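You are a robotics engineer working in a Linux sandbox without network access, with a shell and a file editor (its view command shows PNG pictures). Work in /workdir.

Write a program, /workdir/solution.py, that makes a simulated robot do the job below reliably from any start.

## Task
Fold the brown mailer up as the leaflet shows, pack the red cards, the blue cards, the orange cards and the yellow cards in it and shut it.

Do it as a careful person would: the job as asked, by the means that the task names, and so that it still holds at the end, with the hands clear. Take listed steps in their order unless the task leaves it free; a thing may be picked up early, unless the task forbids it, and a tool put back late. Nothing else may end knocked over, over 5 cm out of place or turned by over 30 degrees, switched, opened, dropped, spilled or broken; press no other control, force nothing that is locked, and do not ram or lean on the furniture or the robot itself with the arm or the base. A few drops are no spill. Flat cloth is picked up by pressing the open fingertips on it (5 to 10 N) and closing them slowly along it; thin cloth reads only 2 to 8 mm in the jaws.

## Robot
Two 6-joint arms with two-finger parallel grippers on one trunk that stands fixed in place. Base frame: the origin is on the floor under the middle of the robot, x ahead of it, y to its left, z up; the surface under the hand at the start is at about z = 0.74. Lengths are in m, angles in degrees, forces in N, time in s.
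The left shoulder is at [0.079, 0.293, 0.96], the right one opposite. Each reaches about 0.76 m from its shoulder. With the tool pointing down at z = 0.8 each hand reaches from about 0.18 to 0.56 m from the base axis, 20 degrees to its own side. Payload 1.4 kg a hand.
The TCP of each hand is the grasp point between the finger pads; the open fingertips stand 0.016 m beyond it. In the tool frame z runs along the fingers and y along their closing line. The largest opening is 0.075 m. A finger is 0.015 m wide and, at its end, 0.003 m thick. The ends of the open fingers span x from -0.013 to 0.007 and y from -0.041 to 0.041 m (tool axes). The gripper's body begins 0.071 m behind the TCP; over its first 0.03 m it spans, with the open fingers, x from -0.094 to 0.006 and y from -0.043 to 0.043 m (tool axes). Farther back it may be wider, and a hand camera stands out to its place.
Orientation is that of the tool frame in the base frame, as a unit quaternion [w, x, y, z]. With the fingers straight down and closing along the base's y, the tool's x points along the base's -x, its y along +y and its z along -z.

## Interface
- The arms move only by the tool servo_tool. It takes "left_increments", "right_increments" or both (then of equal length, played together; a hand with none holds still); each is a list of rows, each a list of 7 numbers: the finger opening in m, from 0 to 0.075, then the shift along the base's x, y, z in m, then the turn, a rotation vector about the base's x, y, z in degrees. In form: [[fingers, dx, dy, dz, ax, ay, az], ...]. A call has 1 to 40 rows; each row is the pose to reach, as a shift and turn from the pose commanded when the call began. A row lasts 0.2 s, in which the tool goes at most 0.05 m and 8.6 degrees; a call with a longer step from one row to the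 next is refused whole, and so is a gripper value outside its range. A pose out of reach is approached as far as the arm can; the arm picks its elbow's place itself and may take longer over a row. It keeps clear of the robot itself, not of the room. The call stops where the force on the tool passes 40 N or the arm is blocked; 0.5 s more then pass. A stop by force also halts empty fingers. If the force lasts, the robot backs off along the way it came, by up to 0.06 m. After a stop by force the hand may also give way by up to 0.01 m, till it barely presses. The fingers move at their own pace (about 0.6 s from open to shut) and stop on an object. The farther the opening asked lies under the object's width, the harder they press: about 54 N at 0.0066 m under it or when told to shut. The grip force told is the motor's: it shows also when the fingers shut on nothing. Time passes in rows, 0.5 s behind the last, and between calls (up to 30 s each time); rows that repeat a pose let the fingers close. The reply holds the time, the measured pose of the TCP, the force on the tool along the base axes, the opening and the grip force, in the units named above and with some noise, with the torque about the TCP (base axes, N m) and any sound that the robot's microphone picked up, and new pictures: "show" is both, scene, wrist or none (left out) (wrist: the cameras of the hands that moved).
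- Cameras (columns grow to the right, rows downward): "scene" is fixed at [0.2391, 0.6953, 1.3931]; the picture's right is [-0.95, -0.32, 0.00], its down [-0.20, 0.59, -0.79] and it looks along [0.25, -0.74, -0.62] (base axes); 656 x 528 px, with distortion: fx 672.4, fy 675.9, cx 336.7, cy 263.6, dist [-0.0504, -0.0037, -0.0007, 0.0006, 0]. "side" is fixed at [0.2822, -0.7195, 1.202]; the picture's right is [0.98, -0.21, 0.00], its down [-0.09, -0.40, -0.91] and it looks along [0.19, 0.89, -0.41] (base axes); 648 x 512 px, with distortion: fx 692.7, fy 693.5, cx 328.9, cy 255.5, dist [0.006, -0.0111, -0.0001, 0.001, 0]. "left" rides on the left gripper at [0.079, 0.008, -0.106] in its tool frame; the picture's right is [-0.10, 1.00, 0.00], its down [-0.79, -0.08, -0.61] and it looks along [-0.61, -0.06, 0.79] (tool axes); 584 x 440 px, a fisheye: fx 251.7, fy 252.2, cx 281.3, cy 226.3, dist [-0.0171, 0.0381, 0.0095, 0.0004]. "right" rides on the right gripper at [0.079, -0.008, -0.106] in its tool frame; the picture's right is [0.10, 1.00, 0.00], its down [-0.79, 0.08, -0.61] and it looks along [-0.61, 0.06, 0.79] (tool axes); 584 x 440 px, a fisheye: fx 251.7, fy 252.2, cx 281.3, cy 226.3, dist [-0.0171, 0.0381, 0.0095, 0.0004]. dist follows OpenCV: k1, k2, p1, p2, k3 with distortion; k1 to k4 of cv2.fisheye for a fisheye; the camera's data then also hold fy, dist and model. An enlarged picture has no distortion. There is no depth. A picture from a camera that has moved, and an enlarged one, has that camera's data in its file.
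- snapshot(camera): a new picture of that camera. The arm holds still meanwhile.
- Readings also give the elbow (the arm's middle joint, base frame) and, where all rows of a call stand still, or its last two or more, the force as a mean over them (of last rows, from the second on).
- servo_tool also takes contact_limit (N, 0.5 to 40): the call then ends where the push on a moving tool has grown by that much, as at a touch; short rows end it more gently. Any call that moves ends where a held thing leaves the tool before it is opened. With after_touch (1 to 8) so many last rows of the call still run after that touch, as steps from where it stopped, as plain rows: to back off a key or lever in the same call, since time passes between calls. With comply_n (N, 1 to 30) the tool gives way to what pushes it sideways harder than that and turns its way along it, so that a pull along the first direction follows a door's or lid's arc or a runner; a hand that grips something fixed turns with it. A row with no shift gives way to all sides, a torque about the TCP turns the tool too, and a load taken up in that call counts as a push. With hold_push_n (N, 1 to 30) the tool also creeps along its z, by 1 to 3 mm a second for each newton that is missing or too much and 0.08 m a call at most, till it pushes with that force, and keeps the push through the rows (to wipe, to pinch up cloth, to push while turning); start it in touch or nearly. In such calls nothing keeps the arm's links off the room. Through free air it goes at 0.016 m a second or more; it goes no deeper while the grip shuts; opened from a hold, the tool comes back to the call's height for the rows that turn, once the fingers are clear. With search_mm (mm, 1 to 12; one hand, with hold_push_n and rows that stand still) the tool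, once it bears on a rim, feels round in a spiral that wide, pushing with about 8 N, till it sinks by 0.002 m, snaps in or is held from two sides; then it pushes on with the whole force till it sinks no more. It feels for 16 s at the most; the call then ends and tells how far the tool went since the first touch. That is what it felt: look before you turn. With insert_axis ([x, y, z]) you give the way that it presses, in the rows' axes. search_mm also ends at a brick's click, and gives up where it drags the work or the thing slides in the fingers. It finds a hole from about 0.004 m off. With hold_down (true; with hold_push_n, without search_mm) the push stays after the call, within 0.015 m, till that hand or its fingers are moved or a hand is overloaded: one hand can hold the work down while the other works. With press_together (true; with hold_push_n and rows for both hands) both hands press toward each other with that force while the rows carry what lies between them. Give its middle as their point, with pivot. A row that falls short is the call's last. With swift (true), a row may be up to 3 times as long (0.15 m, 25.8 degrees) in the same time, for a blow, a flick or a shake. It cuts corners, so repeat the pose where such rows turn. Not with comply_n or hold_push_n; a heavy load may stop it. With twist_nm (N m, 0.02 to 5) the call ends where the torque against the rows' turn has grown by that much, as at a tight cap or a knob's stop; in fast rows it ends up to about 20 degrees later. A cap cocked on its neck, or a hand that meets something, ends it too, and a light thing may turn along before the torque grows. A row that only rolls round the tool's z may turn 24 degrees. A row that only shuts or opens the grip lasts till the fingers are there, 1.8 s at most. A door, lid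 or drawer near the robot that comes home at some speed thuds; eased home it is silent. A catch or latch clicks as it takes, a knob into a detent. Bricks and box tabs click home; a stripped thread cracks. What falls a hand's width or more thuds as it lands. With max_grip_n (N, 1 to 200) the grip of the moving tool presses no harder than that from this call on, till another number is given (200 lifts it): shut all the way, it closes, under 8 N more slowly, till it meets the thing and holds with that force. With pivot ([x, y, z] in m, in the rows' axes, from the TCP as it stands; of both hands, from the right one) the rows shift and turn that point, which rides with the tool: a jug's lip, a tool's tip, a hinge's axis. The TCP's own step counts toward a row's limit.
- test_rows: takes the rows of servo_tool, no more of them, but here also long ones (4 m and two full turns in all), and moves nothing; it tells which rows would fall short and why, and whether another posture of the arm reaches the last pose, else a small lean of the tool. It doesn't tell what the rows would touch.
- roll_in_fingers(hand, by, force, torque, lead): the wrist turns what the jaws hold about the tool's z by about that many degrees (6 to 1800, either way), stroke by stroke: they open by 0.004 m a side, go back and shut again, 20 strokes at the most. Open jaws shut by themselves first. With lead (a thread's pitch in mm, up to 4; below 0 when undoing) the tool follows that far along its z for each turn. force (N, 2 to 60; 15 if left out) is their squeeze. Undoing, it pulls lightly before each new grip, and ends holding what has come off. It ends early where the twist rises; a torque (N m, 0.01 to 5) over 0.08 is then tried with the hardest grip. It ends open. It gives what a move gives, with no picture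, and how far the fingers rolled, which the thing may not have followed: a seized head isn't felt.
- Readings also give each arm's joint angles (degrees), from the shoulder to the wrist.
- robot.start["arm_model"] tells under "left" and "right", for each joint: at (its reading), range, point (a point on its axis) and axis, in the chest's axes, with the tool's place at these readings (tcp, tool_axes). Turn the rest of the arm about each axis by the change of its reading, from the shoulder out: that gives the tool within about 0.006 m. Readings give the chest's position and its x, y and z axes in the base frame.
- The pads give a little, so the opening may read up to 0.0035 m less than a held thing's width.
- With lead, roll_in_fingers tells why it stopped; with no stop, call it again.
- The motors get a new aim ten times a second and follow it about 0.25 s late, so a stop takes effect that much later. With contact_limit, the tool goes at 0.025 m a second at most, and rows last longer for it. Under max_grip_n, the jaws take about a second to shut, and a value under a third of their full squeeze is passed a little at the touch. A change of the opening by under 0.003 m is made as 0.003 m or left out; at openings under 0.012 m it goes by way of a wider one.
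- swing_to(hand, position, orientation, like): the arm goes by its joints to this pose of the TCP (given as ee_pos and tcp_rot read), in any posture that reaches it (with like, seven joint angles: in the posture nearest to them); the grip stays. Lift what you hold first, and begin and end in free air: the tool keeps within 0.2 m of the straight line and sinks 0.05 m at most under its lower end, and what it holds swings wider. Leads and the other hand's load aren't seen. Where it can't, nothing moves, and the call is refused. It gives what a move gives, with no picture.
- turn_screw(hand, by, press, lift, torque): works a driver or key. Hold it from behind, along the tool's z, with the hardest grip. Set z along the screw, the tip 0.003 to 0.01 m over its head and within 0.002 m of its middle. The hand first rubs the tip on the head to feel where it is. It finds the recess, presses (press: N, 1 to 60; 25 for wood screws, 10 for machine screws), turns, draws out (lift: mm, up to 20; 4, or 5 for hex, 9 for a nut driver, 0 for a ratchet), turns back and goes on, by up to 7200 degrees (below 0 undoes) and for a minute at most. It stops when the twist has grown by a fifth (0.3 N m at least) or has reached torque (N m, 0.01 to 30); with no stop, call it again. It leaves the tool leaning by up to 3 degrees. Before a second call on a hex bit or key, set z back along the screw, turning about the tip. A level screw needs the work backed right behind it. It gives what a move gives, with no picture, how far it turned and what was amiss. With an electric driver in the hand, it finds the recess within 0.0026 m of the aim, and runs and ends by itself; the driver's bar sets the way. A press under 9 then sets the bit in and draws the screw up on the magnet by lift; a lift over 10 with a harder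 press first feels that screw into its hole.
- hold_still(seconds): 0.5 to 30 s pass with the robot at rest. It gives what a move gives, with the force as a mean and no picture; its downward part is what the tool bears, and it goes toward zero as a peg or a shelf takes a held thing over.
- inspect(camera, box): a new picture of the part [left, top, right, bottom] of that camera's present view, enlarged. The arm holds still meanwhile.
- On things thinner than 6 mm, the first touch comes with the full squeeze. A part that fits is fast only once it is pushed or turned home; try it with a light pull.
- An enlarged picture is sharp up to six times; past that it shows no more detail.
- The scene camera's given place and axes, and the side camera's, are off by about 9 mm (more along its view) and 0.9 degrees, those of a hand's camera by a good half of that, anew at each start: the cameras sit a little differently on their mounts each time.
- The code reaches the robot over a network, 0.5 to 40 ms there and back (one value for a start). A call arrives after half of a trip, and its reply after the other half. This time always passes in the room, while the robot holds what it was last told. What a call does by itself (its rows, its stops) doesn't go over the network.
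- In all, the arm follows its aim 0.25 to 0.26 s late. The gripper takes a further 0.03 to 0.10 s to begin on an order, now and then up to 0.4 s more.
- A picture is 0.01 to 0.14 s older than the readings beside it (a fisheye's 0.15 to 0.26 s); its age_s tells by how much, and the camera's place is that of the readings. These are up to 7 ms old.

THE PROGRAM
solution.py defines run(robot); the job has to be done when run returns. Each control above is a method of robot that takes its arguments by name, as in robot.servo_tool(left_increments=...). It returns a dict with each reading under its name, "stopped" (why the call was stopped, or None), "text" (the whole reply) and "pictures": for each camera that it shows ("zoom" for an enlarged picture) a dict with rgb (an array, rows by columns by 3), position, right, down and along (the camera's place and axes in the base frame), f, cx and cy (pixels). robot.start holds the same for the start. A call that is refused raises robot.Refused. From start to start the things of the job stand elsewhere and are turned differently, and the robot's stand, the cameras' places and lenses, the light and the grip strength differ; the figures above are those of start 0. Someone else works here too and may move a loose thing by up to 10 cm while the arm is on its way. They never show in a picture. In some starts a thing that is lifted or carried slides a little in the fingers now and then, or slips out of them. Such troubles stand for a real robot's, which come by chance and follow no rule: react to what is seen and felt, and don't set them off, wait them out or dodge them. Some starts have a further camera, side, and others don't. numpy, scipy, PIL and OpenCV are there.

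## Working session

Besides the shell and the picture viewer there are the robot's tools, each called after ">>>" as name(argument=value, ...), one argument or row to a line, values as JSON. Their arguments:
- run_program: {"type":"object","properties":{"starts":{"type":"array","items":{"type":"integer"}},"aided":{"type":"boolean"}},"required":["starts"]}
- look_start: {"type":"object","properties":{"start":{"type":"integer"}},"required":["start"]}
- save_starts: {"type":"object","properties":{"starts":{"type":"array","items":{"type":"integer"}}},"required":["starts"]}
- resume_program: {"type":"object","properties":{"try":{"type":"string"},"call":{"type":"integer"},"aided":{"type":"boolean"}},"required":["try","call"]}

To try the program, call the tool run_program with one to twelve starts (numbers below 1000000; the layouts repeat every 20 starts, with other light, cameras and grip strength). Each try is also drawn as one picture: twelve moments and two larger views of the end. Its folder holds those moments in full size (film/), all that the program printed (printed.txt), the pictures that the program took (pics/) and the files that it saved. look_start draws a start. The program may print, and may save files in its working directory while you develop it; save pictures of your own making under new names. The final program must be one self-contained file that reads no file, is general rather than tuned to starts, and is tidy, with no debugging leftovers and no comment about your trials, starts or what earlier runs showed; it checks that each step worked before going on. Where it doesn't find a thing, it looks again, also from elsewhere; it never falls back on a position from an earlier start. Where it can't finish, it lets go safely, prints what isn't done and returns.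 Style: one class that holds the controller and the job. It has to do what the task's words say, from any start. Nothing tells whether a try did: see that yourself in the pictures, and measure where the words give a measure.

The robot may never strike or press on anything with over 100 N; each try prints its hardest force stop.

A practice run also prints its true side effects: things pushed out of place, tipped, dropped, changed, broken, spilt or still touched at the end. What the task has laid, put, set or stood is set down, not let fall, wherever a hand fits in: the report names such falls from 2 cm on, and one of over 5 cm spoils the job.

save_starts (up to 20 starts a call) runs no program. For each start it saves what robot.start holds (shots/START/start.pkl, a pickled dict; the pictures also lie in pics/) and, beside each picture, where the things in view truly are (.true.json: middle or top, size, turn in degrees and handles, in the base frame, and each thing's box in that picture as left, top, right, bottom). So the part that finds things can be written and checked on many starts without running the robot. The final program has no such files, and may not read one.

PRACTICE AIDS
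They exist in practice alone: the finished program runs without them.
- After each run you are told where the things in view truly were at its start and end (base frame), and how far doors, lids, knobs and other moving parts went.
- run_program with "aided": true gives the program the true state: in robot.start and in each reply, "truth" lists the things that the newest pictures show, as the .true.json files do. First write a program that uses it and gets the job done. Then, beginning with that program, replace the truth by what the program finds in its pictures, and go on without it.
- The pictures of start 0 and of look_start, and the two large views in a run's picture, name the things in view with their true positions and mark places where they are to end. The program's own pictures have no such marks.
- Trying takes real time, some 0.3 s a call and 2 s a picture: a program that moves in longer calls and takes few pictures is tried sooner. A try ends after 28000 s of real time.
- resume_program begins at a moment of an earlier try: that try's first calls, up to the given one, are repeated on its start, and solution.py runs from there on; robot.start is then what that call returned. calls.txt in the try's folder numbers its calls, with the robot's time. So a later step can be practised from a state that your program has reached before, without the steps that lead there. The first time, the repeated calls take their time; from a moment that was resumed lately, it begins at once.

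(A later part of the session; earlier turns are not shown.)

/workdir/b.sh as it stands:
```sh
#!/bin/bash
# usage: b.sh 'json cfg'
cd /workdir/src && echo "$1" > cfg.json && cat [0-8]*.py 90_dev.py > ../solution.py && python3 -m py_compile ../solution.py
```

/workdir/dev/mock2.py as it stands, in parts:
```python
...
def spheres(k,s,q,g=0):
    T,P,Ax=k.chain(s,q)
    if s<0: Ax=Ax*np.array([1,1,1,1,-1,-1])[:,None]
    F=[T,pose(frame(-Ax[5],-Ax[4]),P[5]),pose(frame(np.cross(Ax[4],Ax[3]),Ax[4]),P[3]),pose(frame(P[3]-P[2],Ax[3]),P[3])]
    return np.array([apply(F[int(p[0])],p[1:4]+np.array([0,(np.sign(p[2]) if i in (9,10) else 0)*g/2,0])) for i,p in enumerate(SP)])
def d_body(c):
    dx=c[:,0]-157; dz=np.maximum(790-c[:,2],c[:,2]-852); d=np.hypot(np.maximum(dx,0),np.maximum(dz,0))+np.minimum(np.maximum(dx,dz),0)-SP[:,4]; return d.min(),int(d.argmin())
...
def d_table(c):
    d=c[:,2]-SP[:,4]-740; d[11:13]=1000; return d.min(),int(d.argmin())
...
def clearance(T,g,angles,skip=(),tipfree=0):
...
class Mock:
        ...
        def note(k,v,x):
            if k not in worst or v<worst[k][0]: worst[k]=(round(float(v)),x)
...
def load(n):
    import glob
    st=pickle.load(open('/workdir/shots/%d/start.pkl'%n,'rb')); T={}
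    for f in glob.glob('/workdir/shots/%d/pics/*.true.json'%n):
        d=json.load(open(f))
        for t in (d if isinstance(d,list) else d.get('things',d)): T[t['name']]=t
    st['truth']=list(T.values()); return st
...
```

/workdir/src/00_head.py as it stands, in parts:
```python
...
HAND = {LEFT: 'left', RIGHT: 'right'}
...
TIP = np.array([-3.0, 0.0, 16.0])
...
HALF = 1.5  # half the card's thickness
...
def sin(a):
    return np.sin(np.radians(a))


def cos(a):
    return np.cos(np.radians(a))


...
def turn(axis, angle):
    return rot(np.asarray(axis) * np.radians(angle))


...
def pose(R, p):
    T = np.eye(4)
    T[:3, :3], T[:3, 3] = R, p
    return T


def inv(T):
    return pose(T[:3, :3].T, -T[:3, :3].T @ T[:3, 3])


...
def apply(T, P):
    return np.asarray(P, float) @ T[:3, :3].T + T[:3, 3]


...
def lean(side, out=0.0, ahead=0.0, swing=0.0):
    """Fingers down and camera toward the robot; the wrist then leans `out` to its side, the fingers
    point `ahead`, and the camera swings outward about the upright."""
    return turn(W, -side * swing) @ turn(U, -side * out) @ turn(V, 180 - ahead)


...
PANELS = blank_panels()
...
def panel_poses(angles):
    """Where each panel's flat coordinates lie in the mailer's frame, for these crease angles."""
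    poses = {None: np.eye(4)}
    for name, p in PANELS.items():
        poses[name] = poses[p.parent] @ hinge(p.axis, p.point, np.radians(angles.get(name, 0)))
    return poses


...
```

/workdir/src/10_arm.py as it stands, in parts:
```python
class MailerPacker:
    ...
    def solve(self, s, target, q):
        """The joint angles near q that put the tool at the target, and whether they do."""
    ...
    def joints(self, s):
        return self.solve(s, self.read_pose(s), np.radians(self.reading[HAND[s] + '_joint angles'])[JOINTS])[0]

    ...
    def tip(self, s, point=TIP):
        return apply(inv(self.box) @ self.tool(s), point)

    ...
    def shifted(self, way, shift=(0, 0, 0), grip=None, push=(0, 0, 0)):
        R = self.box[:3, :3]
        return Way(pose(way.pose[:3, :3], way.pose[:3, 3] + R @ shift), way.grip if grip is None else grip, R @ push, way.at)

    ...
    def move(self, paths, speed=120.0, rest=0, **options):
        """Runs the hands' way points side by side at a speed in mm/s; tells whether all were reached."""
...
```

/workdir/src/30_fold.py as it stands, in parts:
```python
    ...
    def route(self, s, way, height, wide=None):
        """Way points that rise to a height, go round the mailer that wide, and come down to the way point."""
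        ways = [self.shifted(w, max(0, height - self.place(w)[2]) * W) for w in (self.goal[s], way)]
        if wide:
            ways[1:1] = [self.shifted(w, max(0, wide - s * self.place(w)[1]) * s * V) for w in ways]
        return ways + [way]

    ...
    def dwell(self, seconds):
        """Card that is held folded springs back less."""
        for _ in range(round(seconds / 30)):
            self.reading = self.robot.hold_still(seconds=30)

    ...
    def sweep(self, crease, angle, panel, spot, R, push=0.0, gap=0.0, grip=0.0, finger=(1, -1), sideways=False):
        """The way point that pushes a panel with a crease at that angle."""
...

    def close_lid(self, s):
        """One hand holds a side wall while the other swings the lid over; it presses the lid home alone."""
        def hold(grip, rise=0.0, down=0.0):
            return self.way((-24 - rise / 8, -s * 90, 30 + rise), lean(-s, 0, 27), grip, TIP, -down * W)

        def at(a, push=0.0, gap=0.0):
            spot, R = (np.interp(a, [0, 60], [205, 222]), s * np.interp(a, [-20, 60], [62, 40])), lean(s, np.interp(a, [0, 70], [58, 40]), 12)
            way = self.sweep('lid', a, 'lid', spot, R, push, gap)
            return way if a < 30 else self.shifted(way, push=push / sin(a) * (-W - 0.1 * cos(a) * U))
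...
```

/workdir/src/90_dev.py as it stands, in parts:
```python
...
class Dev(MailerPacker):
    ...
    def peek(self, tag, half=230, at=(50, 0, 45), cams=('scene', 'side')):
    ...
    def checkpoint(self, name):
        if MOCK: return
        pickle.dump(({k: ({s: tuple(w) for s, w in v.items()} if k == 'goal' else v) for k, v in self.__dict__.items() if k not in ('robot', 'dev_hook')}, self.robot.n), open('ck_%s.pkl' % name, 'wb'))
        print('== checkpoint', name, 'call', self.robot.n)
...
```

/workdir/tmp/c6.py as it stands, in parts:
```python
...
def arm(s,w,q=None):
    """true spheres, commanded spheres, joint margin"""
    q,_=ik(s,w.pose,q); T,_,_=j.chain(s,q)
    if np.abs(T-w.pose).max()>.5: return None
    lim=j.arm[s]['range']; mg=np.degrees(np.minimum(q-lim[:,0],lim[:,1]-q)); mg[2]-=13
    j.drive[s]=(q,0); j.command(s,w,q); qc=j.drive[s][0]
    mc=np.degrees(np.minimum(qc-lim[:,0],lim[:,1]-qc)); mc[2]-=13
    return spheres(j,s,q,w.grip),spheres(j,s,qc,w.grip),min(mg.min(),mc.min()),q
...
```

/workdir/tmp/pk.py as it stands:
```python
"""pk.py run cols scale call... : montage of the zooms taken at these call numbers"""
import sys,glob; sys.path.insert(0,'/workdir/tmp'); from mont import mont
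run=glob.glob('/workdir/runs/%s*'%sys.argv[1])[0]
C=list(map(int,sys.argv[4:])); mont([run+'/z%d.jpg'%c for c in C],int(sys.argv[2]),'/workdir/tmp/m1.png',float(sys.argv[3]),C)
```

View /workdir/tmp/m1.png

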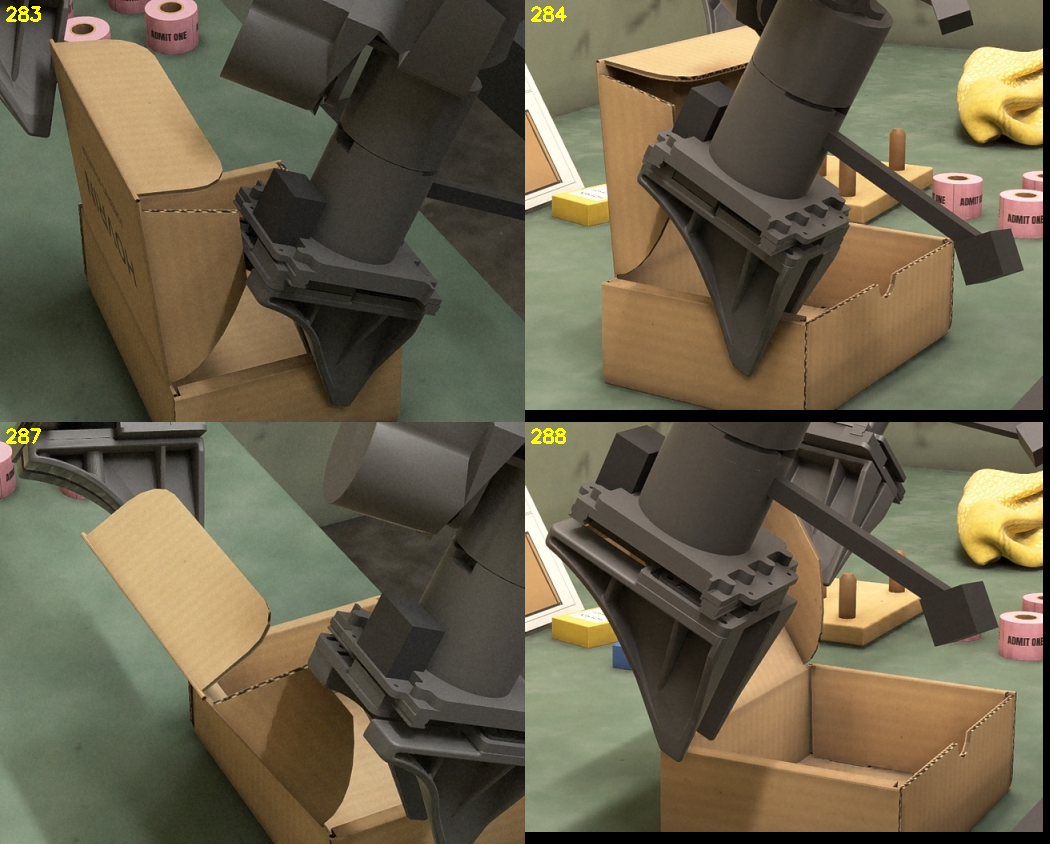

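```bash
cd /workdir && cat tmp/c6.py | head -50; cat > tmp/c10.py <<'E'
import sys; sys.argv=['x']; sys.path.insert(0,'/workdir/dev')
from mock2 import *
st=load(14); m=Mock(st); j=MailerPacker(m)
A={(e,s):90 for e in ("back ear","front ear","outer","top","inner") for s in HAND}; A.update(back=88,front=88,flap=104); A.update({('wing',1):89,('wing',-1):103})
for bx,psi in ((395,0),(395,-20),(395,-30)):
  j.box=pose(turn(W,psi),[bx,10,741.5])
  for ah,u,w in ((38,-45,40),(45,-40,40),(50,-37,40),(54,-38,43)):
    way=j.way((u,90,w),lean(1,0,ah),9); q,ok=j.solve(1,way.pose,j.joints(1)); c=spheres(j,1,q,9); lim=j.arm[1]['range']
    skip=[n for n in PANELS if n not in ('lid','flap',('wing',1),('wing',-1))]
    T=inv(j.box)@way.pose
    a=next(a for a in range(-20,80) if clearance(T,9,{**A,'lid':a},skip)[0]<3)
    print(bx,psi,ah,ok,'lid',a,clearance(T,9,{**A,'lid':a},skip)[1],'front',round(clearance(T,9,A,[n for n in PANELS if n!='front'])[0],1),'body',round(d_body(c)[0]),'table',round(d_table(c)[0]),'jm',np.degrees(np.minimum(q-lim[:,0],lim[:,1]-q)).round())
E
python3 tmp/c10.py
```

```text
import sys; sys.argv=sys.argv[:1]
exec(open('/workdir/tmp/c3.py').read())
def arm(s,w,q=None):
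    """true spheres, commanded spheres, joint margin"""
    q,_=ik(s,w.pose,q); T,_,_=j.chain(s,q)
    if np.abs(T-w.pose).max()>.5: return None
    lim=j.arm[s]['range']; mg=np.degrees(np.minimum(q-lim[:,0],lim[:,1]-q)); mg[2]-=13
    j.drive[s]=(q,0); j.command(s,w,q); qc=j.drive[s][0]
    mc=np.degrees(np.minimum(qc-lim[:,0],lim[:,1]-qc)); mc[2]-=13
    return spheres(j,s,q,w.grip),spheres(j,s,qc,w.grip),min(mg.min(),mc.min()),q
def hold(spot,R,force,span=0): return j.way([*spot,HALF],R,span,CORNER,-force*W)
def margins(s,w,a,others,shapes,skip=()):
    """smallest surplus over the needed clearances"""
    if a is None: return (-99,'reach')
    m=[(a[2]-5,'ik'),(min(d_body(a[0])[0],d_body(a[1])[0])-26,'body'),(d_table(a[0])[0]-5,'table')]
    m+=[(d_arms(x,y)[0]-22,'arms') for b in others if b for x in a[:2] for y in b[:2]]
    if min(m)[0]>-15: m+=[(lambda c:(c[0]-4,c[1][0] if c[1] else ''))(clearance(inv(j.box)@w.pose,w.grip,A,skip=skip)) for A in shapes]
    return min(m,key=lambda x:x[0])
395 0 38 True lid 23 ('flap', (-85, -27, -48)) front -0.8 body 19 table 72 jm [129. 101.  37.  83.  63.  81.]
395 0 45 True lid 25 ('flap', (-85, -27, -48)) front -1.3 body 19 table 52 jm [127. 100.  32.  72.  58.  82.]
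395 0 50 True lid 37 ('flap', (-63, -23, -39)) front -1.0 body 21 table 38 jm [126.  99.  29.  64.  54.  83.]
395 0 54 True lid 46 ('flap', (-48, -20, -30)) front -1.3 body 19 table 30 jm [124.  98.  26.  57.  50.  84.]
395 -20 38 True lid 23 ('flap', (-85, -27, -48)) front -0.8 body 62 table 72 jm [140. 100.  36.  74.  80. 108.]
395 -20 45 True lid 25 ('flap', (-85, -27, -48)) front -1.3 body 62 table 52 jm [139.  99.  30.  60.  78. 108.]
395 -20 50 True lid 37 ('flap', (-63, -23, -39)) front -1.0 body 63 table 38 jm [139.  98.  26.  50.  77. 109.]
395 -20 54 True lid 46 ('flap', (-48, -20, -30)) front -1.3 body 62 table 30 jm [138.  97.  23.  41.  76. 109.]
395 -30 38 True lid 23 ('flap', (-85, -27, -48)) front -0.8 body 91 table 72 jm [144.  98.  39.  74.  87. 117.]
395 -30 45 True lid 25 ('flap', (-85, -27, -48)) front -1.3 body 91 table 52 jm [144.  98.  33.  61.  87. 117.]
395 -30 50 True lid 37 ('flap', (-63, -23, -39)) front -1.0 body 92 table 38 jm [144.  96.  29.  50.  87. 117.]
395 -30 54 True lid 46 ('flap', (-48, -20, -30)) front -1.3 body 91 table 30 jm [144.  95.  25.  42.  87. 117.]
```

```bash
cd /workdir && python3 - <<'E'
p='src/30_fold.py'; t=open(p).read()
i=t.index("    def close_lid(self, s):")
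t=t[:i]+'''    def wall_grip(self, s, ahead, grip, rise=0.0, down=0.0):
        return self.way((-30 - rise / 4, s * 90, 41 + rise), lean(s, 0, ahead), grip, TIP, -down * W)

    def carry_box(self, s, station):
        self.move({s: self.route(s, self.wall_grip(s, 25, 30, 35), 85) + [self.wall_grip(s, 25, 30)]})
        self.move({s: self.wall_grip(s, 25, 0)}, speed=80, rest=3)
        self.box = station
        self.move({s: self.wall_grip(s, 25, 0)}, speed=60, rest=2)
        self.move({s: self.wall_grip(s, 25, 30)}, speed=80, rest=2)

    def close_lid(self, s):
        """One hand holds a side wall while the other swings the lid over; it presses the lid home alone."""
        def at(a, push=0.0, gap=0.0, draw=0.0):
            spot = np.interp(a, [-30, 10, 60], [208, 236, 218]), s * np.interp(a, [-20, 40], [62, 30])
            way = self.sweep('lid', a, 'lid', spot, lean(s, np.interp(a, [0, 70], [58, 40]), 12), push, gap)
            return self.shifted(way, push=push * (-cos(a) * U - sin(a) * W) + draw * (sin(a) * U - cos(a) * W))

        first = self.angles['lid']
        start = at(first, gap=8)
        self.move({-s: self.wall_grip(-s, 52, 30), s: self.route(s, self.shifted(start, 50 * s * V), 85, 170) + [start]})
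        self.move({-s: [self.wall_grip(-s, 52, 0), self.wall_grip(-s, 52, 0), self.wall_grip(-s, 52, 0, 0, 8)]}, speed=80, rest=2)
        self.move({s: [at(a, np.interp(a - first, [0, 20], [0, 2.3]), 0, np.interp(a, [10, 25], [0, 1.8])) for a in np.linspace(first, 30, 14)]}, speed=60, rest=1)
        self.note(self.tip(s), self.load(s))
        self.peek('half shut', half=150, at=(0, 0, 80))
        free = self.wall_grip(-s, 52, 30)
        self.move({-s: [self.shifted(self.goal[-s]), free, free, self.shifted(free, 28 * W - 40 * U), self.shifted(free, 40 * W - 45 * U - 90 * s * V)]}, speed=80)
        self.checkpoint('half')
        for part in ((40, 50), (58, 64), (70, 76), (82, 90)):
            self.move({s: [at(a, 2.5, 0, np.interp(a, [45, 70], [1.8, 0])) for a in part]}, speed=40, rest=1)
            self.note(self.tip(s), self.load(s), self.heard)
            self.peek('closing', half=150, at=(0, 0, 80))
        self.checkpoint('closing')
        for f in (6, 12):
            self.move({s: at(92, f)}, speed=40, rest=3)
            self.note(self.tip(s), self.load(s), self.heard)
            self.peek('pressed', half=150, at=(0, 0, 80))
        self.move({s: [at(92), at(80), self.shifted(at(80), 50 * W + 80 * s * V)]}, speed=60)
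        self.angles['lid'] = 90
        self.peek('shut', half=150, at=(0, 0, 80))
        self.dwell(30)
        self.peek('later', half=150, at=(0, 0, 80))
'''
open(p,'w').write(t)
E
./b.sh '{"resume":["064_start14","side2"],"before":["exec(open(\"/workdir/tmp/built.txt\").read())"],"steps":["j.locate()","j.carry_box(LEFT,pose(turn(W,-22),[395,10,741.5]))","j.locate()","j.close_lid(RIGHT)","@shut"]}' && python3 dev/mock2.py 14
```

```text
dry run done: 17 calls 39 s!! 14 call 6 ['close_lid:658'] {'card left': (-1, ('3/20', ('front', (4, -15, -23)))), 'card right': (4, ('19/20', ('lid', (4, 12, -23))))}
!! 14 call 9 ['close_lid:664'] {'ik left': (3, ('10/14', 'j3'))}
!! 14 call 15 ['close_lid:672'] {'body right': (15, ('4/5', 0))}
!! 14 call 16 ['close_lid:675'] {'body right': (26, ('0/13', 0))}
```

```bash
cd /workdir && python3 - <<'E'
p='src/30_fold.py'; t=open(p).read()
t=t.replace("(-30 - rise / 4, s * 90, 41 + rise)","(-27 - rise / 4, s * 90, 42 + rise)")
t=t.replace("lean(s, np.interp(a, [0, 70], [58, 40]), 12), push, gap)","lean(s, np.interp(a, [0, 70], [58, 40]), np.interp(a, [30, 80], [12, 0])), push, gap)")
t=t.replace("self.shifted(free, 28 * W - 40 * U), self.shifted(free, 40 * W - 45 * U - 90 * s * V)","self.shifted(free, 26 * W - 24 * U), self.shifted(free, 34 * W - 24 * U - 90 * s * V)")
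open(p,'w').write(t)
E
./b.sh "$(cat src/cfg.json)" && python3 dev/mock2.py 14
```

```text
dry run done: 17 calls 39 s!! 14 call 6 ['close_lid:658'] {'card left': (1, ('19/20', ('front', (4, -27, -23)))), 'card right': (4, ('19/20', ('lid', (4, 12, -23))))}
```

>>> resume_program(
  try="064_start14",
  call=279,
  aided=true,
)

```text
start 14: the program ran to its end; ended at 862 s after 42 calls; force stops 0; side effects: none; picture: runs/066_start14/film.png
truly, at the start (base frame, m): brown mailer middle [0.387, -0.012, 0.741], turned -91.0 degrees; red cards middle [0.493, 0.213, 0.749], turned 0.0 degrees; brown mailer inside top [0.391, -0.012, 0.743], turned -91.0 degrees; blue cards middle [0.595, -0.2, 0.749], turned 2.0 degrees; orange cards middle [0.585, 0.191, 0.749], turned 10.0 degrees; yellow cards middle [0.673, -0.243, 0.749], turned -17.0 degrees; pink ticket roll middle [0.288, -0.433, 0.755], turned -65.0 degrees; pink ticket roll middle [0.36, -0.432, 0.755], turned -15.0 degrees; pink ticket roll middle [0.422, -0.388, 0.755], turned 10.0 degrees; pink ticket roll middle [0.284, -0.36, 0.755], turned -90.0 degrees; pink ticket roll middle [0.356, -0.358, 0.755], turned -40.0 degrees; peg stand middle [0.547, -0.39, 0.767], turned -90.0 degrees; brown mailer right inner wall middle [0.384, -0.198, 0.741], turned to 0.0 degrees (shut 90.0, open 0.0); brown mailer left inner wall middle [0.391, 0.175, 0.741], turned to 0.0 degrees (shut 90.0, open 0.0); brown mailer right wall top middle [0.385, -0.167, 0.741], turned to 0.0 degrees (shut 90.0, open 0.0); brown mailer left wall top middle [0.39, 0.143, 0.741], turned to 0.0 degrees (shut 90.0, open 0.0)
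truly, at the end (base frame, m): brown mailer middle [0.33, 0.059, 0.741], turned -136.0 degrees; red cards middle [0.493, 0.213, 0.749], turned 0.0 degrees; brown mailer inside top [0.333, 0.056, 0.743], turned -136.0 degrees; blue cards middle [0.595, -0.2, 0.749], turned 2.0 degrees; orange cards middle [0.585, 0.191, 0.749], turned 10.0 degrees; yellow cards middle [0.673, -0.243, 0.749], turned -17.0 degrees; brown mailer left wall top middle [0.395, 0.121, 0.8], turned to 83.7 degrees (shut 90.0, open 0.0); brown mailer left front ear middle [0.371, 0.147, 0.77], turned to 89.6 degrees (shut 90.0, open 0.0); brown mailer right lid wing middle [0.295, -0.016, 0.858], turned to 103.0 degrees (shut 90.0, open 0.0); brown mailer left outer wall middle [0.398, 0.123, 0.771], turned to 89.6 degrees (shut 90.0, open 0.0); brown mailer left inner wall middle [0.393, 0.118, 0.772], turned to 95.6 degrees (shut 90.0, open 0.0); brown mailer left lid wing middle [0.41, 0.094, 0.858], turned to 89.4 degrees (shut 90.0, open 0.0); brown mailer lid middle [0.365, 0.022, 0.861], turned to 10.0 degrees (shut 90.0, open 0.0); brown mailer right wall top middle [0.265, -0.003, 0.8], turned to 81.5 degrees (shut 90.0, open 0.0); brown mailer right back ear middle [0.289, -0.028, 0.769], turned to 89.6 degrees (shut 90.0, open 0.0); brown mailer tuck flap middle [0.341, 0.048, 0.911], turned to 103.9 degrees (shut 90.0, open 0.0)
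truly, parts that move: brown mailer right inner wall turns from 90 (shut) to 0 (open) degrees: 0 at the start, 0 to 97.7 on the way, 97.7 at the end; brown mailer left inner wall turns from 90 (shut) to 0 (open) degrees: 0 at the start, 0 to 98.2 on the way, 95.6 at the end; brown mailer right wall top turns from 90 (shut) to 0 (open) degrees: 0 at the start, 0 to 81.5 on the way, 81.5 at the end; brown mailer left wall top turns from 90 (shut) to 0 (open) degrees: 0 at the start, 0 to 83.8 on the way, 83.7 at the end; brown mailer left outer wall turns from 90 (shut) to 0 (open) degrees: 89.6 at the start, 89.5 to 89.8 on the way, 89.6 at the end; brown mailer right outer wall turns from 90 (shut) to 0 (open) degrees: 89.6 at the start, 89.6 to 89.6 on the way, 89.6 at the end; brown mailer right front ear turns from 90 (shut) to 0 (open) degrees: 89.6 at the start, 89.6 to 89.6 on the way, 89.6 at the end; brown mailer left back ear turns from 90 (shut) to 0 (open) degrees: 89.6 at the start, 89.6 to 89.6 on the way, 89.6 at the end
#281 t794 locate: beL 90 beR 90 feL 90 feR 90 iL 98 iR 98 oL 90 oR 90 tL 81 tR 82 off [-0.  0.  0.] 0.0 tilt 0
    (front unseen)     (back unseen) #291 t802 locate: back 89 beR 90 feL 90 front 89 iL 97 oL 90 tL 82 tR 82 wL 89 wR 103 off [-0.3  0.9  0. ] 0.6 tilt 0
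[ 17.6 -44.3 143.8] [-1.1  1.9 -2.3]
#296 t815 half shut: feL 90 flap 112 front 89 iL 97 iR 98 lid 33 oL 90 tL 84 tR 82 wL 89 wR 103 off [-1.9  1.   0. ] -1.3 tilt 1
== checkpoint half call 297
[-10.6 -42.5 113.4] [-0.4  1.3 -1.2] []
#300 t820 closing: back 91 beR 90 feL 90 flap 104 iL 96 iR 98 lid 19 oL 90 tL 84 tR 82 wR 103 off [-49.9  11.1   0. ] -17.9 tilt 0
[-23.3 -37.8  97.5] [-0.3  0.3 -1. ] []
#303 t822 closing: back 91 beR 90 feL 90 flap 104 iL 96 iR 98 lid 17 oL 90 tL 84 tR 82 wR 103 off [-67.7  17.1   0. ] -20.9 tilt 0
[-33.1 -39.8  75.8] [-0.1 -0.1 -0.2] []
#306 t823 closing: back 91 beR 90 feL 90 iL 96 iR 98 lid 13 oL 90 oR 90 tL 84 tR 82 wR 103 off [-81.7  22.7   0. ] -23.7 tilt 0
[-34.1 -39.7  51.9] [-0.   0.1 -0.3] []
#309 t825 closing: back 91 beR 90 feL 90 iL 96 iR 98 lid 10 oL 90 oR 90 tL 84 tR 82 wR 103 off [-86.   24.6   0. ] -25.0 tilt 0
== checkpoint closing call 309
[-39.3 -55.7  30.8] [ 0.1 -0.3  0.5] []
#312 t827 pressed: back 91 beR 90 feL 90 iL 96 iR 98 lid 10 oL 90 oR 90 tL 84 tR 82 wR 103 off [-86.2  24.6   0. ] -25.0 tilt 0
[-49.1 -84.9   6.4] [ 0.   0.5 -0.4] []
#315 t828 pressed: back 91 beR 90 feL 90 iL 96 iR 98 oL 90 oR 90 tL 84 tR 82 wL 89 wR 103 off [-86.2  24.6   0. ] -25.0 tilt 0
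#318 t832 shut: beR 90 feL 90 flap 104 iL 96 iR 98 lid 10 oL 90 tL 84 tR 82 wL 89 wR 103 off [-86.3  25.1   0. ] -24.9 tilt 0
#321 t862 later: beR 90 feL 90 flap 104 iL 96 iR 98 lid 10 oL 90 tL 84 tR 82 wL 89 wR 103 off [-86.3  25.1   0. ] -24.9 tilt 0
== checkpoint shut call 321
```

```bash
cd /workdir && python3 tmp/pk.py 066 2 0.8 295 296 299 300
```

```text
(no output)
```

View /workdir/tmp/m1.png

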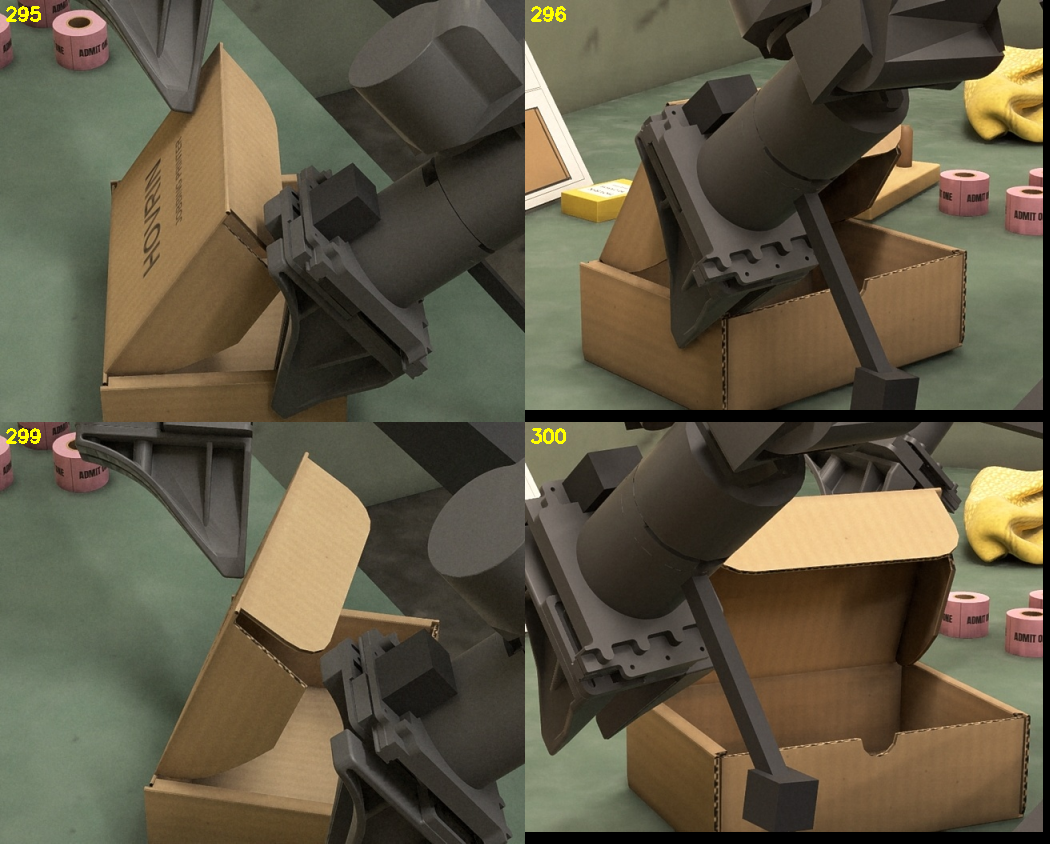

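```bash
cd /workdir && python3 - <<'E'
p='src/30_fold.py'; t=open(p).read()
i=t.index("    def close_lid(self, s):")
t=t[:i]+'''    def raise_lid(self, s, most=28):
        """One hand holds a side wall while the other swings the lid up and past upright."""
        def at(a, push=0.0, gap=0.0):
            spot = np.interp(a, [-30, 10], [208, 225]), s * np.interp(a, [-20, 30], [62, 40])
            return self.sweep('lid', a, 'lid', spot, lean(s, np.interp(a, [0, 30], [58, 50]), 12), push, gap)

        first = self.angles['lid']
        start, free, held = at(first, gap=8), self.wall_grip(-s, 52, 30), self.wall_grip(-s, 52, 0)
        self.move({-s: free, s: self.route(s, self.shifted(start, 50 * s * V), 85, 170) + [start]})
        self.move({-s: [held, held, self.shifted(held, push=-8 * W)]}, speed=80, rest=2)
        self.move({s: [at(a, np.interp(a - first, [0, 20], [0, 2.3])) for a in np.linspace(first, most, 14)]}, speed=60, rest=1)
        self.peek('raised', half=150, at=(0, 0, 80))
        self.dwell(30)
        self.move({s: [at(most), at(-8), self.shifted(at(-8), 90 * s * V)]}, speed=80)
        self.move({-s: [held, free, free, self.shifted(free, 26 * W - 24 * U), self.shifted(free, 34 * W - 24 * U - 90 * s * V)]}, speed=80)
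        self.angles['lid'] = 8

    def shut_lid(self, s, grip=26):
        """Takes the lid's front crease between two fingertips and presses it down along its arc."""
        def at(a, along=0.0, inward=0.0):
            ridge = apply(panel_poses({**self.angles, 'lid': a})['lid'], (247.6, 0, -HALF))
            b = np.clip(a, 0, 89)
            behind = grip / (1 + max(0, cos(b + 14) / sin(b + 14)) * cos(b) / max(sin(b), 1e-3))
            depth = behind * cos(b) / sin(b) if b > 14 else (grip - behind) * sin(b + 14) / cos(b + 14)
            push = along * (-cos(a) * U - sin(a) * W) + inward * (sin(a) * U - cos(a) * W)
            return self.way(ridge + (behind - grip / 2) * U - depth * W, lean(s, 0, 22, 90), grip, TIP, push)

        first = self.angles['lid']
        self.move({s: self.route(s, self.shifted(at(first), 25 * W + 9 * U), 190)})
        self.move({s: [self.shifted(at(first), 9 * U), at(first, 0, 4.5)]}, speed=50, rest=1)
        self.note(self.tip(s), self.load(s))
        self.peek('on ridge', half=150, at=(0, 0, 80))
        for part in ((first, 20, 30), (40, 50), (58, 64), (70, 76), (82, 90)):
            self.move({s: [at(a, 2, np.interp(a, [20, 45, 80], [4.5, 2.2, 0.5])) for a in part]}, speed=40, rest=1)
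            self.note(self.tip(s), self.load(s), self.heard)
            self.peek('closing', half=150, at=(0, 0, 80))
        self.checkpoint('closing')
        for f in (6, 12):
            self.move({s: at(91, f)}, speed=40, rest=3)
            self.note(self.tip(s), self.load(s), self.heard)
            self.peek('pressed', half=150, at=(0, 0, 80))
        self.move({s: [at(91), self.shifted(at(91), 80 * W + 20 * U), self.shifted(at(91), 90 * W + 20 * U + 190 * s * V)]}, speed=60)
        self.angles['lid'] = 90
        self.peek('shut', half=150, at=(0, 0, 80))
        self.dwell(30)
        self.peek('later', half=150, at=(0, 0, 80))
'''
open(p,'w').write(t)
E
./b.sh '{"resume":["064_start14","side2"],"before":["exec(open(\"/workdir/tmp/built.txt\").read())"],"steps":["j.locate()","j.carry_box(LEFT,pose(turn(W,-22),[395,10,741.5]))","j.raise_lid(RIGHT)","j.park(LEFT)","j.locate()","@raised","j.shut_lid(RIGHT)","@shut"]}' && python3 dev/mock2.py 14
```

```text
dry run done: 23 calls 55 s!! 14 call 6 ['raise_lid:657'] {'card left': (1, ('19/20', ('front', (4, -27, -23)))), 'card right': (4, ('19/20', ('lid', (4, 12, -23))))}
```

>>> resume_program(
  try="064_start14",
  call=279,
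  aided=true,
)

```text
start 14: the program ran to its end; ended at 910 s after 56 calls; force stops 0; side effects: none; picture: runs/067_start14/film.png
truly, at the start (base frame, m): brown mailer middle [0.387, -0.012, 0.741], turned -91.0 degrees; red cards middle [0.493, 0.213, 0.749], turned 0.0 degrees; brown mailer inside top [0.391, -0.012, 0.743], turned -91.0 degrees; blue cards middle [0.595, -0.2, 0.749], turned 2.0 degrees; orange cards middle [0.585, 0.191, 0.749], turned 10.0 degrees; yellow cards middle [0.673, -0.243, 0.749], turned -17.0 degrees; pink ticket roll middle [0.288, -0.433, 0.755], turned -65.0 degrees; pink ticket roll middle [0.36, -0.432, 0.755], turned -15.0 degrees; pink ticket roll middle [0.422, -0.388, 0.755], turned 10.0 degrees; pink ticket roll middle [0.284, -0.36, 0.755], turned -90.0 degrees; pink ticket roll middle [0.356, -0.358, 0.755], turned -40.0 degrees; peg stand middle [0.547, -0.39, 0.767], turned -90.0 degrees; brown mailer right inner wall middle [0.384, -0.198, 0.741], turned to 0.0 degrees (shut 90.0, open 0.0); brown mailer left inner wall middle [0.391, 0.175, 0.741], turned to 0.0 degrees (shut 90.0, open 0.0); brown mailer right wall top middle [0.385, -0.167, 0.741], turned to 0.0 degrees (shut 90.0, open 0.0); brown mailer left wall top middle [0.39, 0.143, 0.741], turned to 0.0 degrees (shut 90.0, open 0.0)
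truly, at the end (base frame, m): brown mailer middle [0.344, 0.04, 0.741], turned -116.0 degrees; red cards middle [0.493, 0.213, 0.749], turned 0.0 degrees; brown mailer inside top [0.347, 0.039, 0.743], turned -116.0 degrees; blue cards middle [0.595, -0.2, 0.749], turned 2.0 degrees; orange cards middle [0.585, 0.191, 0.749], turned 10.0 degrees; yellow cards middle [0.673, -0.243, 0.749], turned -17.0 degrees; brown mailer right lid wing middle [0.318, -0.033, 0.84], turned to 103.1 degrees (shut 90.0, open 0.0); brown mailer left lid wing middle [0.387, 0.111, 0.84], turned to 89.4 degrees (shut 90.0, open 0.0); brown mailer left wall top middle [0.383, 0.122, 0.8], turned to 83.7 degrees (shut 90.0, open 0.0); brown mailer right wall top middle [0.305, -0.041, 0.8], turned to 81.5 degrees (shut 90.0, open 0.0); brown mailer left outer wall middle [0.384, 0.125, 0.771], turned to 89.6 degrees (shut 90.0, open 0.0); brown mailer left inner wall middle [0.381, 0.118, 0.772], turned to 95.6 degrees (shut 90.0, open 0.0); brown mailer left front ear middle [0.35, 0.137, 0.77], turned to 89.6 degrees (shut 90.0, open 0.0); brown mailer right back ear middle [0.336, -0.056, 0.769], turned to 89.6 degrees (shut 90.0, open 0.0); brown mailer right outer wall middle [0.303, -0.044, 0.771], turned to 89.6 degrees (shut 90.0, open 0.0); brown mailer right inner wall middle [0.307, -0.038, 0.772], turned to 97.7 degrees (shut 90.0, open 0.0)
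truly, parts that move: brown mailer right inner wall turns from 90 (shut) to 0 (open) degrees: 0 at the start, 0 to 97.7 on the way, 97.7 at the end; brown mailer left inner wall turns from 90 (shut) to 0 (open) degrees: 0 at the start, 0 to 98.2 on the way, 95.6 at the end; brown mailer right wall top turns from 90 (shut) to 0 (open) degrees: 0 at the start, 0 to 81.5 on the way, 81.5 at the end; brown mailer left wall top turns from 90 (shut) to 0 (open) degrees: 0 at the start, 0 to 83.9 on the way, 83.7 at the end; brown mailer left outer wall turns from 90 (shut) to 0 (open) degrees: 89.6 at the start, 89.5 to 89.6 on the way, 89.6 at the end; brown mailer right outer wall turns from 90 (shut) to 0 (open) degrees: 89.6 at the start, 89.6 to 89.6 on the way, 89.6 at the end; brown mailer right front ear turns from 90 (shut) to 0 (open) degrees: 89.6 at the start, 89.6 to 89.6 on the way, 89.6 at the end; brown mailer left back ear turns from 90 (shut) to 0 (open) degrees: 89.6 at the start, 89.6 to 89.6 on the way, 89.6 at the end
#281 t794 locate: beL 90 beR 90 feL 90 feR 90 iL 98 iR 98 oL 90 oR 90 tL 81 tR 82 off [-0.  0.  0.] 0.0 tilt 0
    (front unseen)     (back unseen) #294 t815 raised: beR 90 feL 90 flap 103 front 89 iL 97 lid 20 oL 90 tL 84 tR 82 wL 89 wR 103 off [0. 4. 0.] 0.6 tilt 2
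#300 t854 locate: beR 90 feL 90 flap 103 iL 96 oL 90 oR 90 tL 84 tR 82 wL 89 wR 103 off [-1.2  4.3  0. ] 0.0 tilt 0
    (front unseen)     (back unseen) == checkpoint raised call 304
[ 81.6  -8.6 154.4] [-0.1 -0.1 -0.2]
#308 t861 on ridge: back 91 beR 90 flap 103 iR 98 lid 2 oL 90 tL 84 tR 82 wL 89 wR 103 off [-0.1  0.1  0. ] 0.0 tilt 0
[ 29.4 -10.5 144.3] [-0.3  0.2 -0.5] []
#311 t864 closing: back 91 beR 90 flap 103 iR 98 lid 12 oR 90 tL 84 tR 82 wL 89 wR 103 off [-31.    1.1   0. ] -2.4 tilt 0
[  4.4  -6.5 129.9] [-0.6 -0.  -0.2] []
#314 t866 closing: back 91 beR 90 flap 103 iL 96 iR 98 lid 18 oR 90 tL 84 tR 82 wL 89 wR 103 off [-51.    3.6   0. ] -3.3 tilt 0
[-11.1  -4.1 116.8] [-0.4  0.1 -1. ] []
#317 t867 closing: back 91 beR 90 flap 103 iR 98 lid 30 oR 90 tL 84 tR 82 wL 89 wR 103 off [-57.1   4.4   0. ] -3.4 tilt 0
[-21.5  -3.  101. ] [-0.6  0.1 -1.1] []
#320 t869 closing: back 91 beR 90 flap 103 iR 98 lid 48 oR 90 tL 84 tR 82 wL 89 wR 103 off [-57.8   4.8   0. ] -3.2 tilt 0
[-32.6  -2.5  82.6] [ 0.2  0.8 -2.9] []
#323 t870 closing: back 91 beR 90 flap 103 iR 98 lid 69 oR 90 tL 84 tR 82 wL 89 wR 103 off [-57.8   4.8   0. ] -3.2 tilt 0
== checkpoint closing call 323
[-38.4  -8.4  68.5] [ 0.  -0.3 -3.1] []
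#326 t872 pressed: back 91 beR 90 flap 103 front 89 iR 98 lid 83 oR 90 tR 82 wL 89 wR 103 off [-59.1  -1.1   0. ] -3.8 tilt 0
[-39.9 -14.7  61.1] [-0.2 -0.8 -7.2] []
#329 t874 pressed: back 91 beR 90 flap 103 front 89 iR 98 lid 92 oR 90 tR 82 wL 89 wR 103 off [-60.4  -6.4   0. ] -3.6 tilt 0
#332 t880 shut: beR 90 feL 90 feR 90 iL 96 iR 98 oL 90 oR 90 tL 84 tR 82 wL 89 wR 103 off [-66.9   5.5   0. ] -3.5 tilt 0
#335 t910 later: beR 90 feL 90 feR 90 iL 96 iR 98 oL 90 oR 90 tL 84 tR 82 wL 89 wR 103 off [-66.9   5.5   0. ] -3.5 tilt 0
== checkpoint shut call 335
```

```bash
cd /workdir && python3 tmp/pk.py 067 3 0.7 307 308 311 323 326 329 331 332 335
```

```text
(no output)
```

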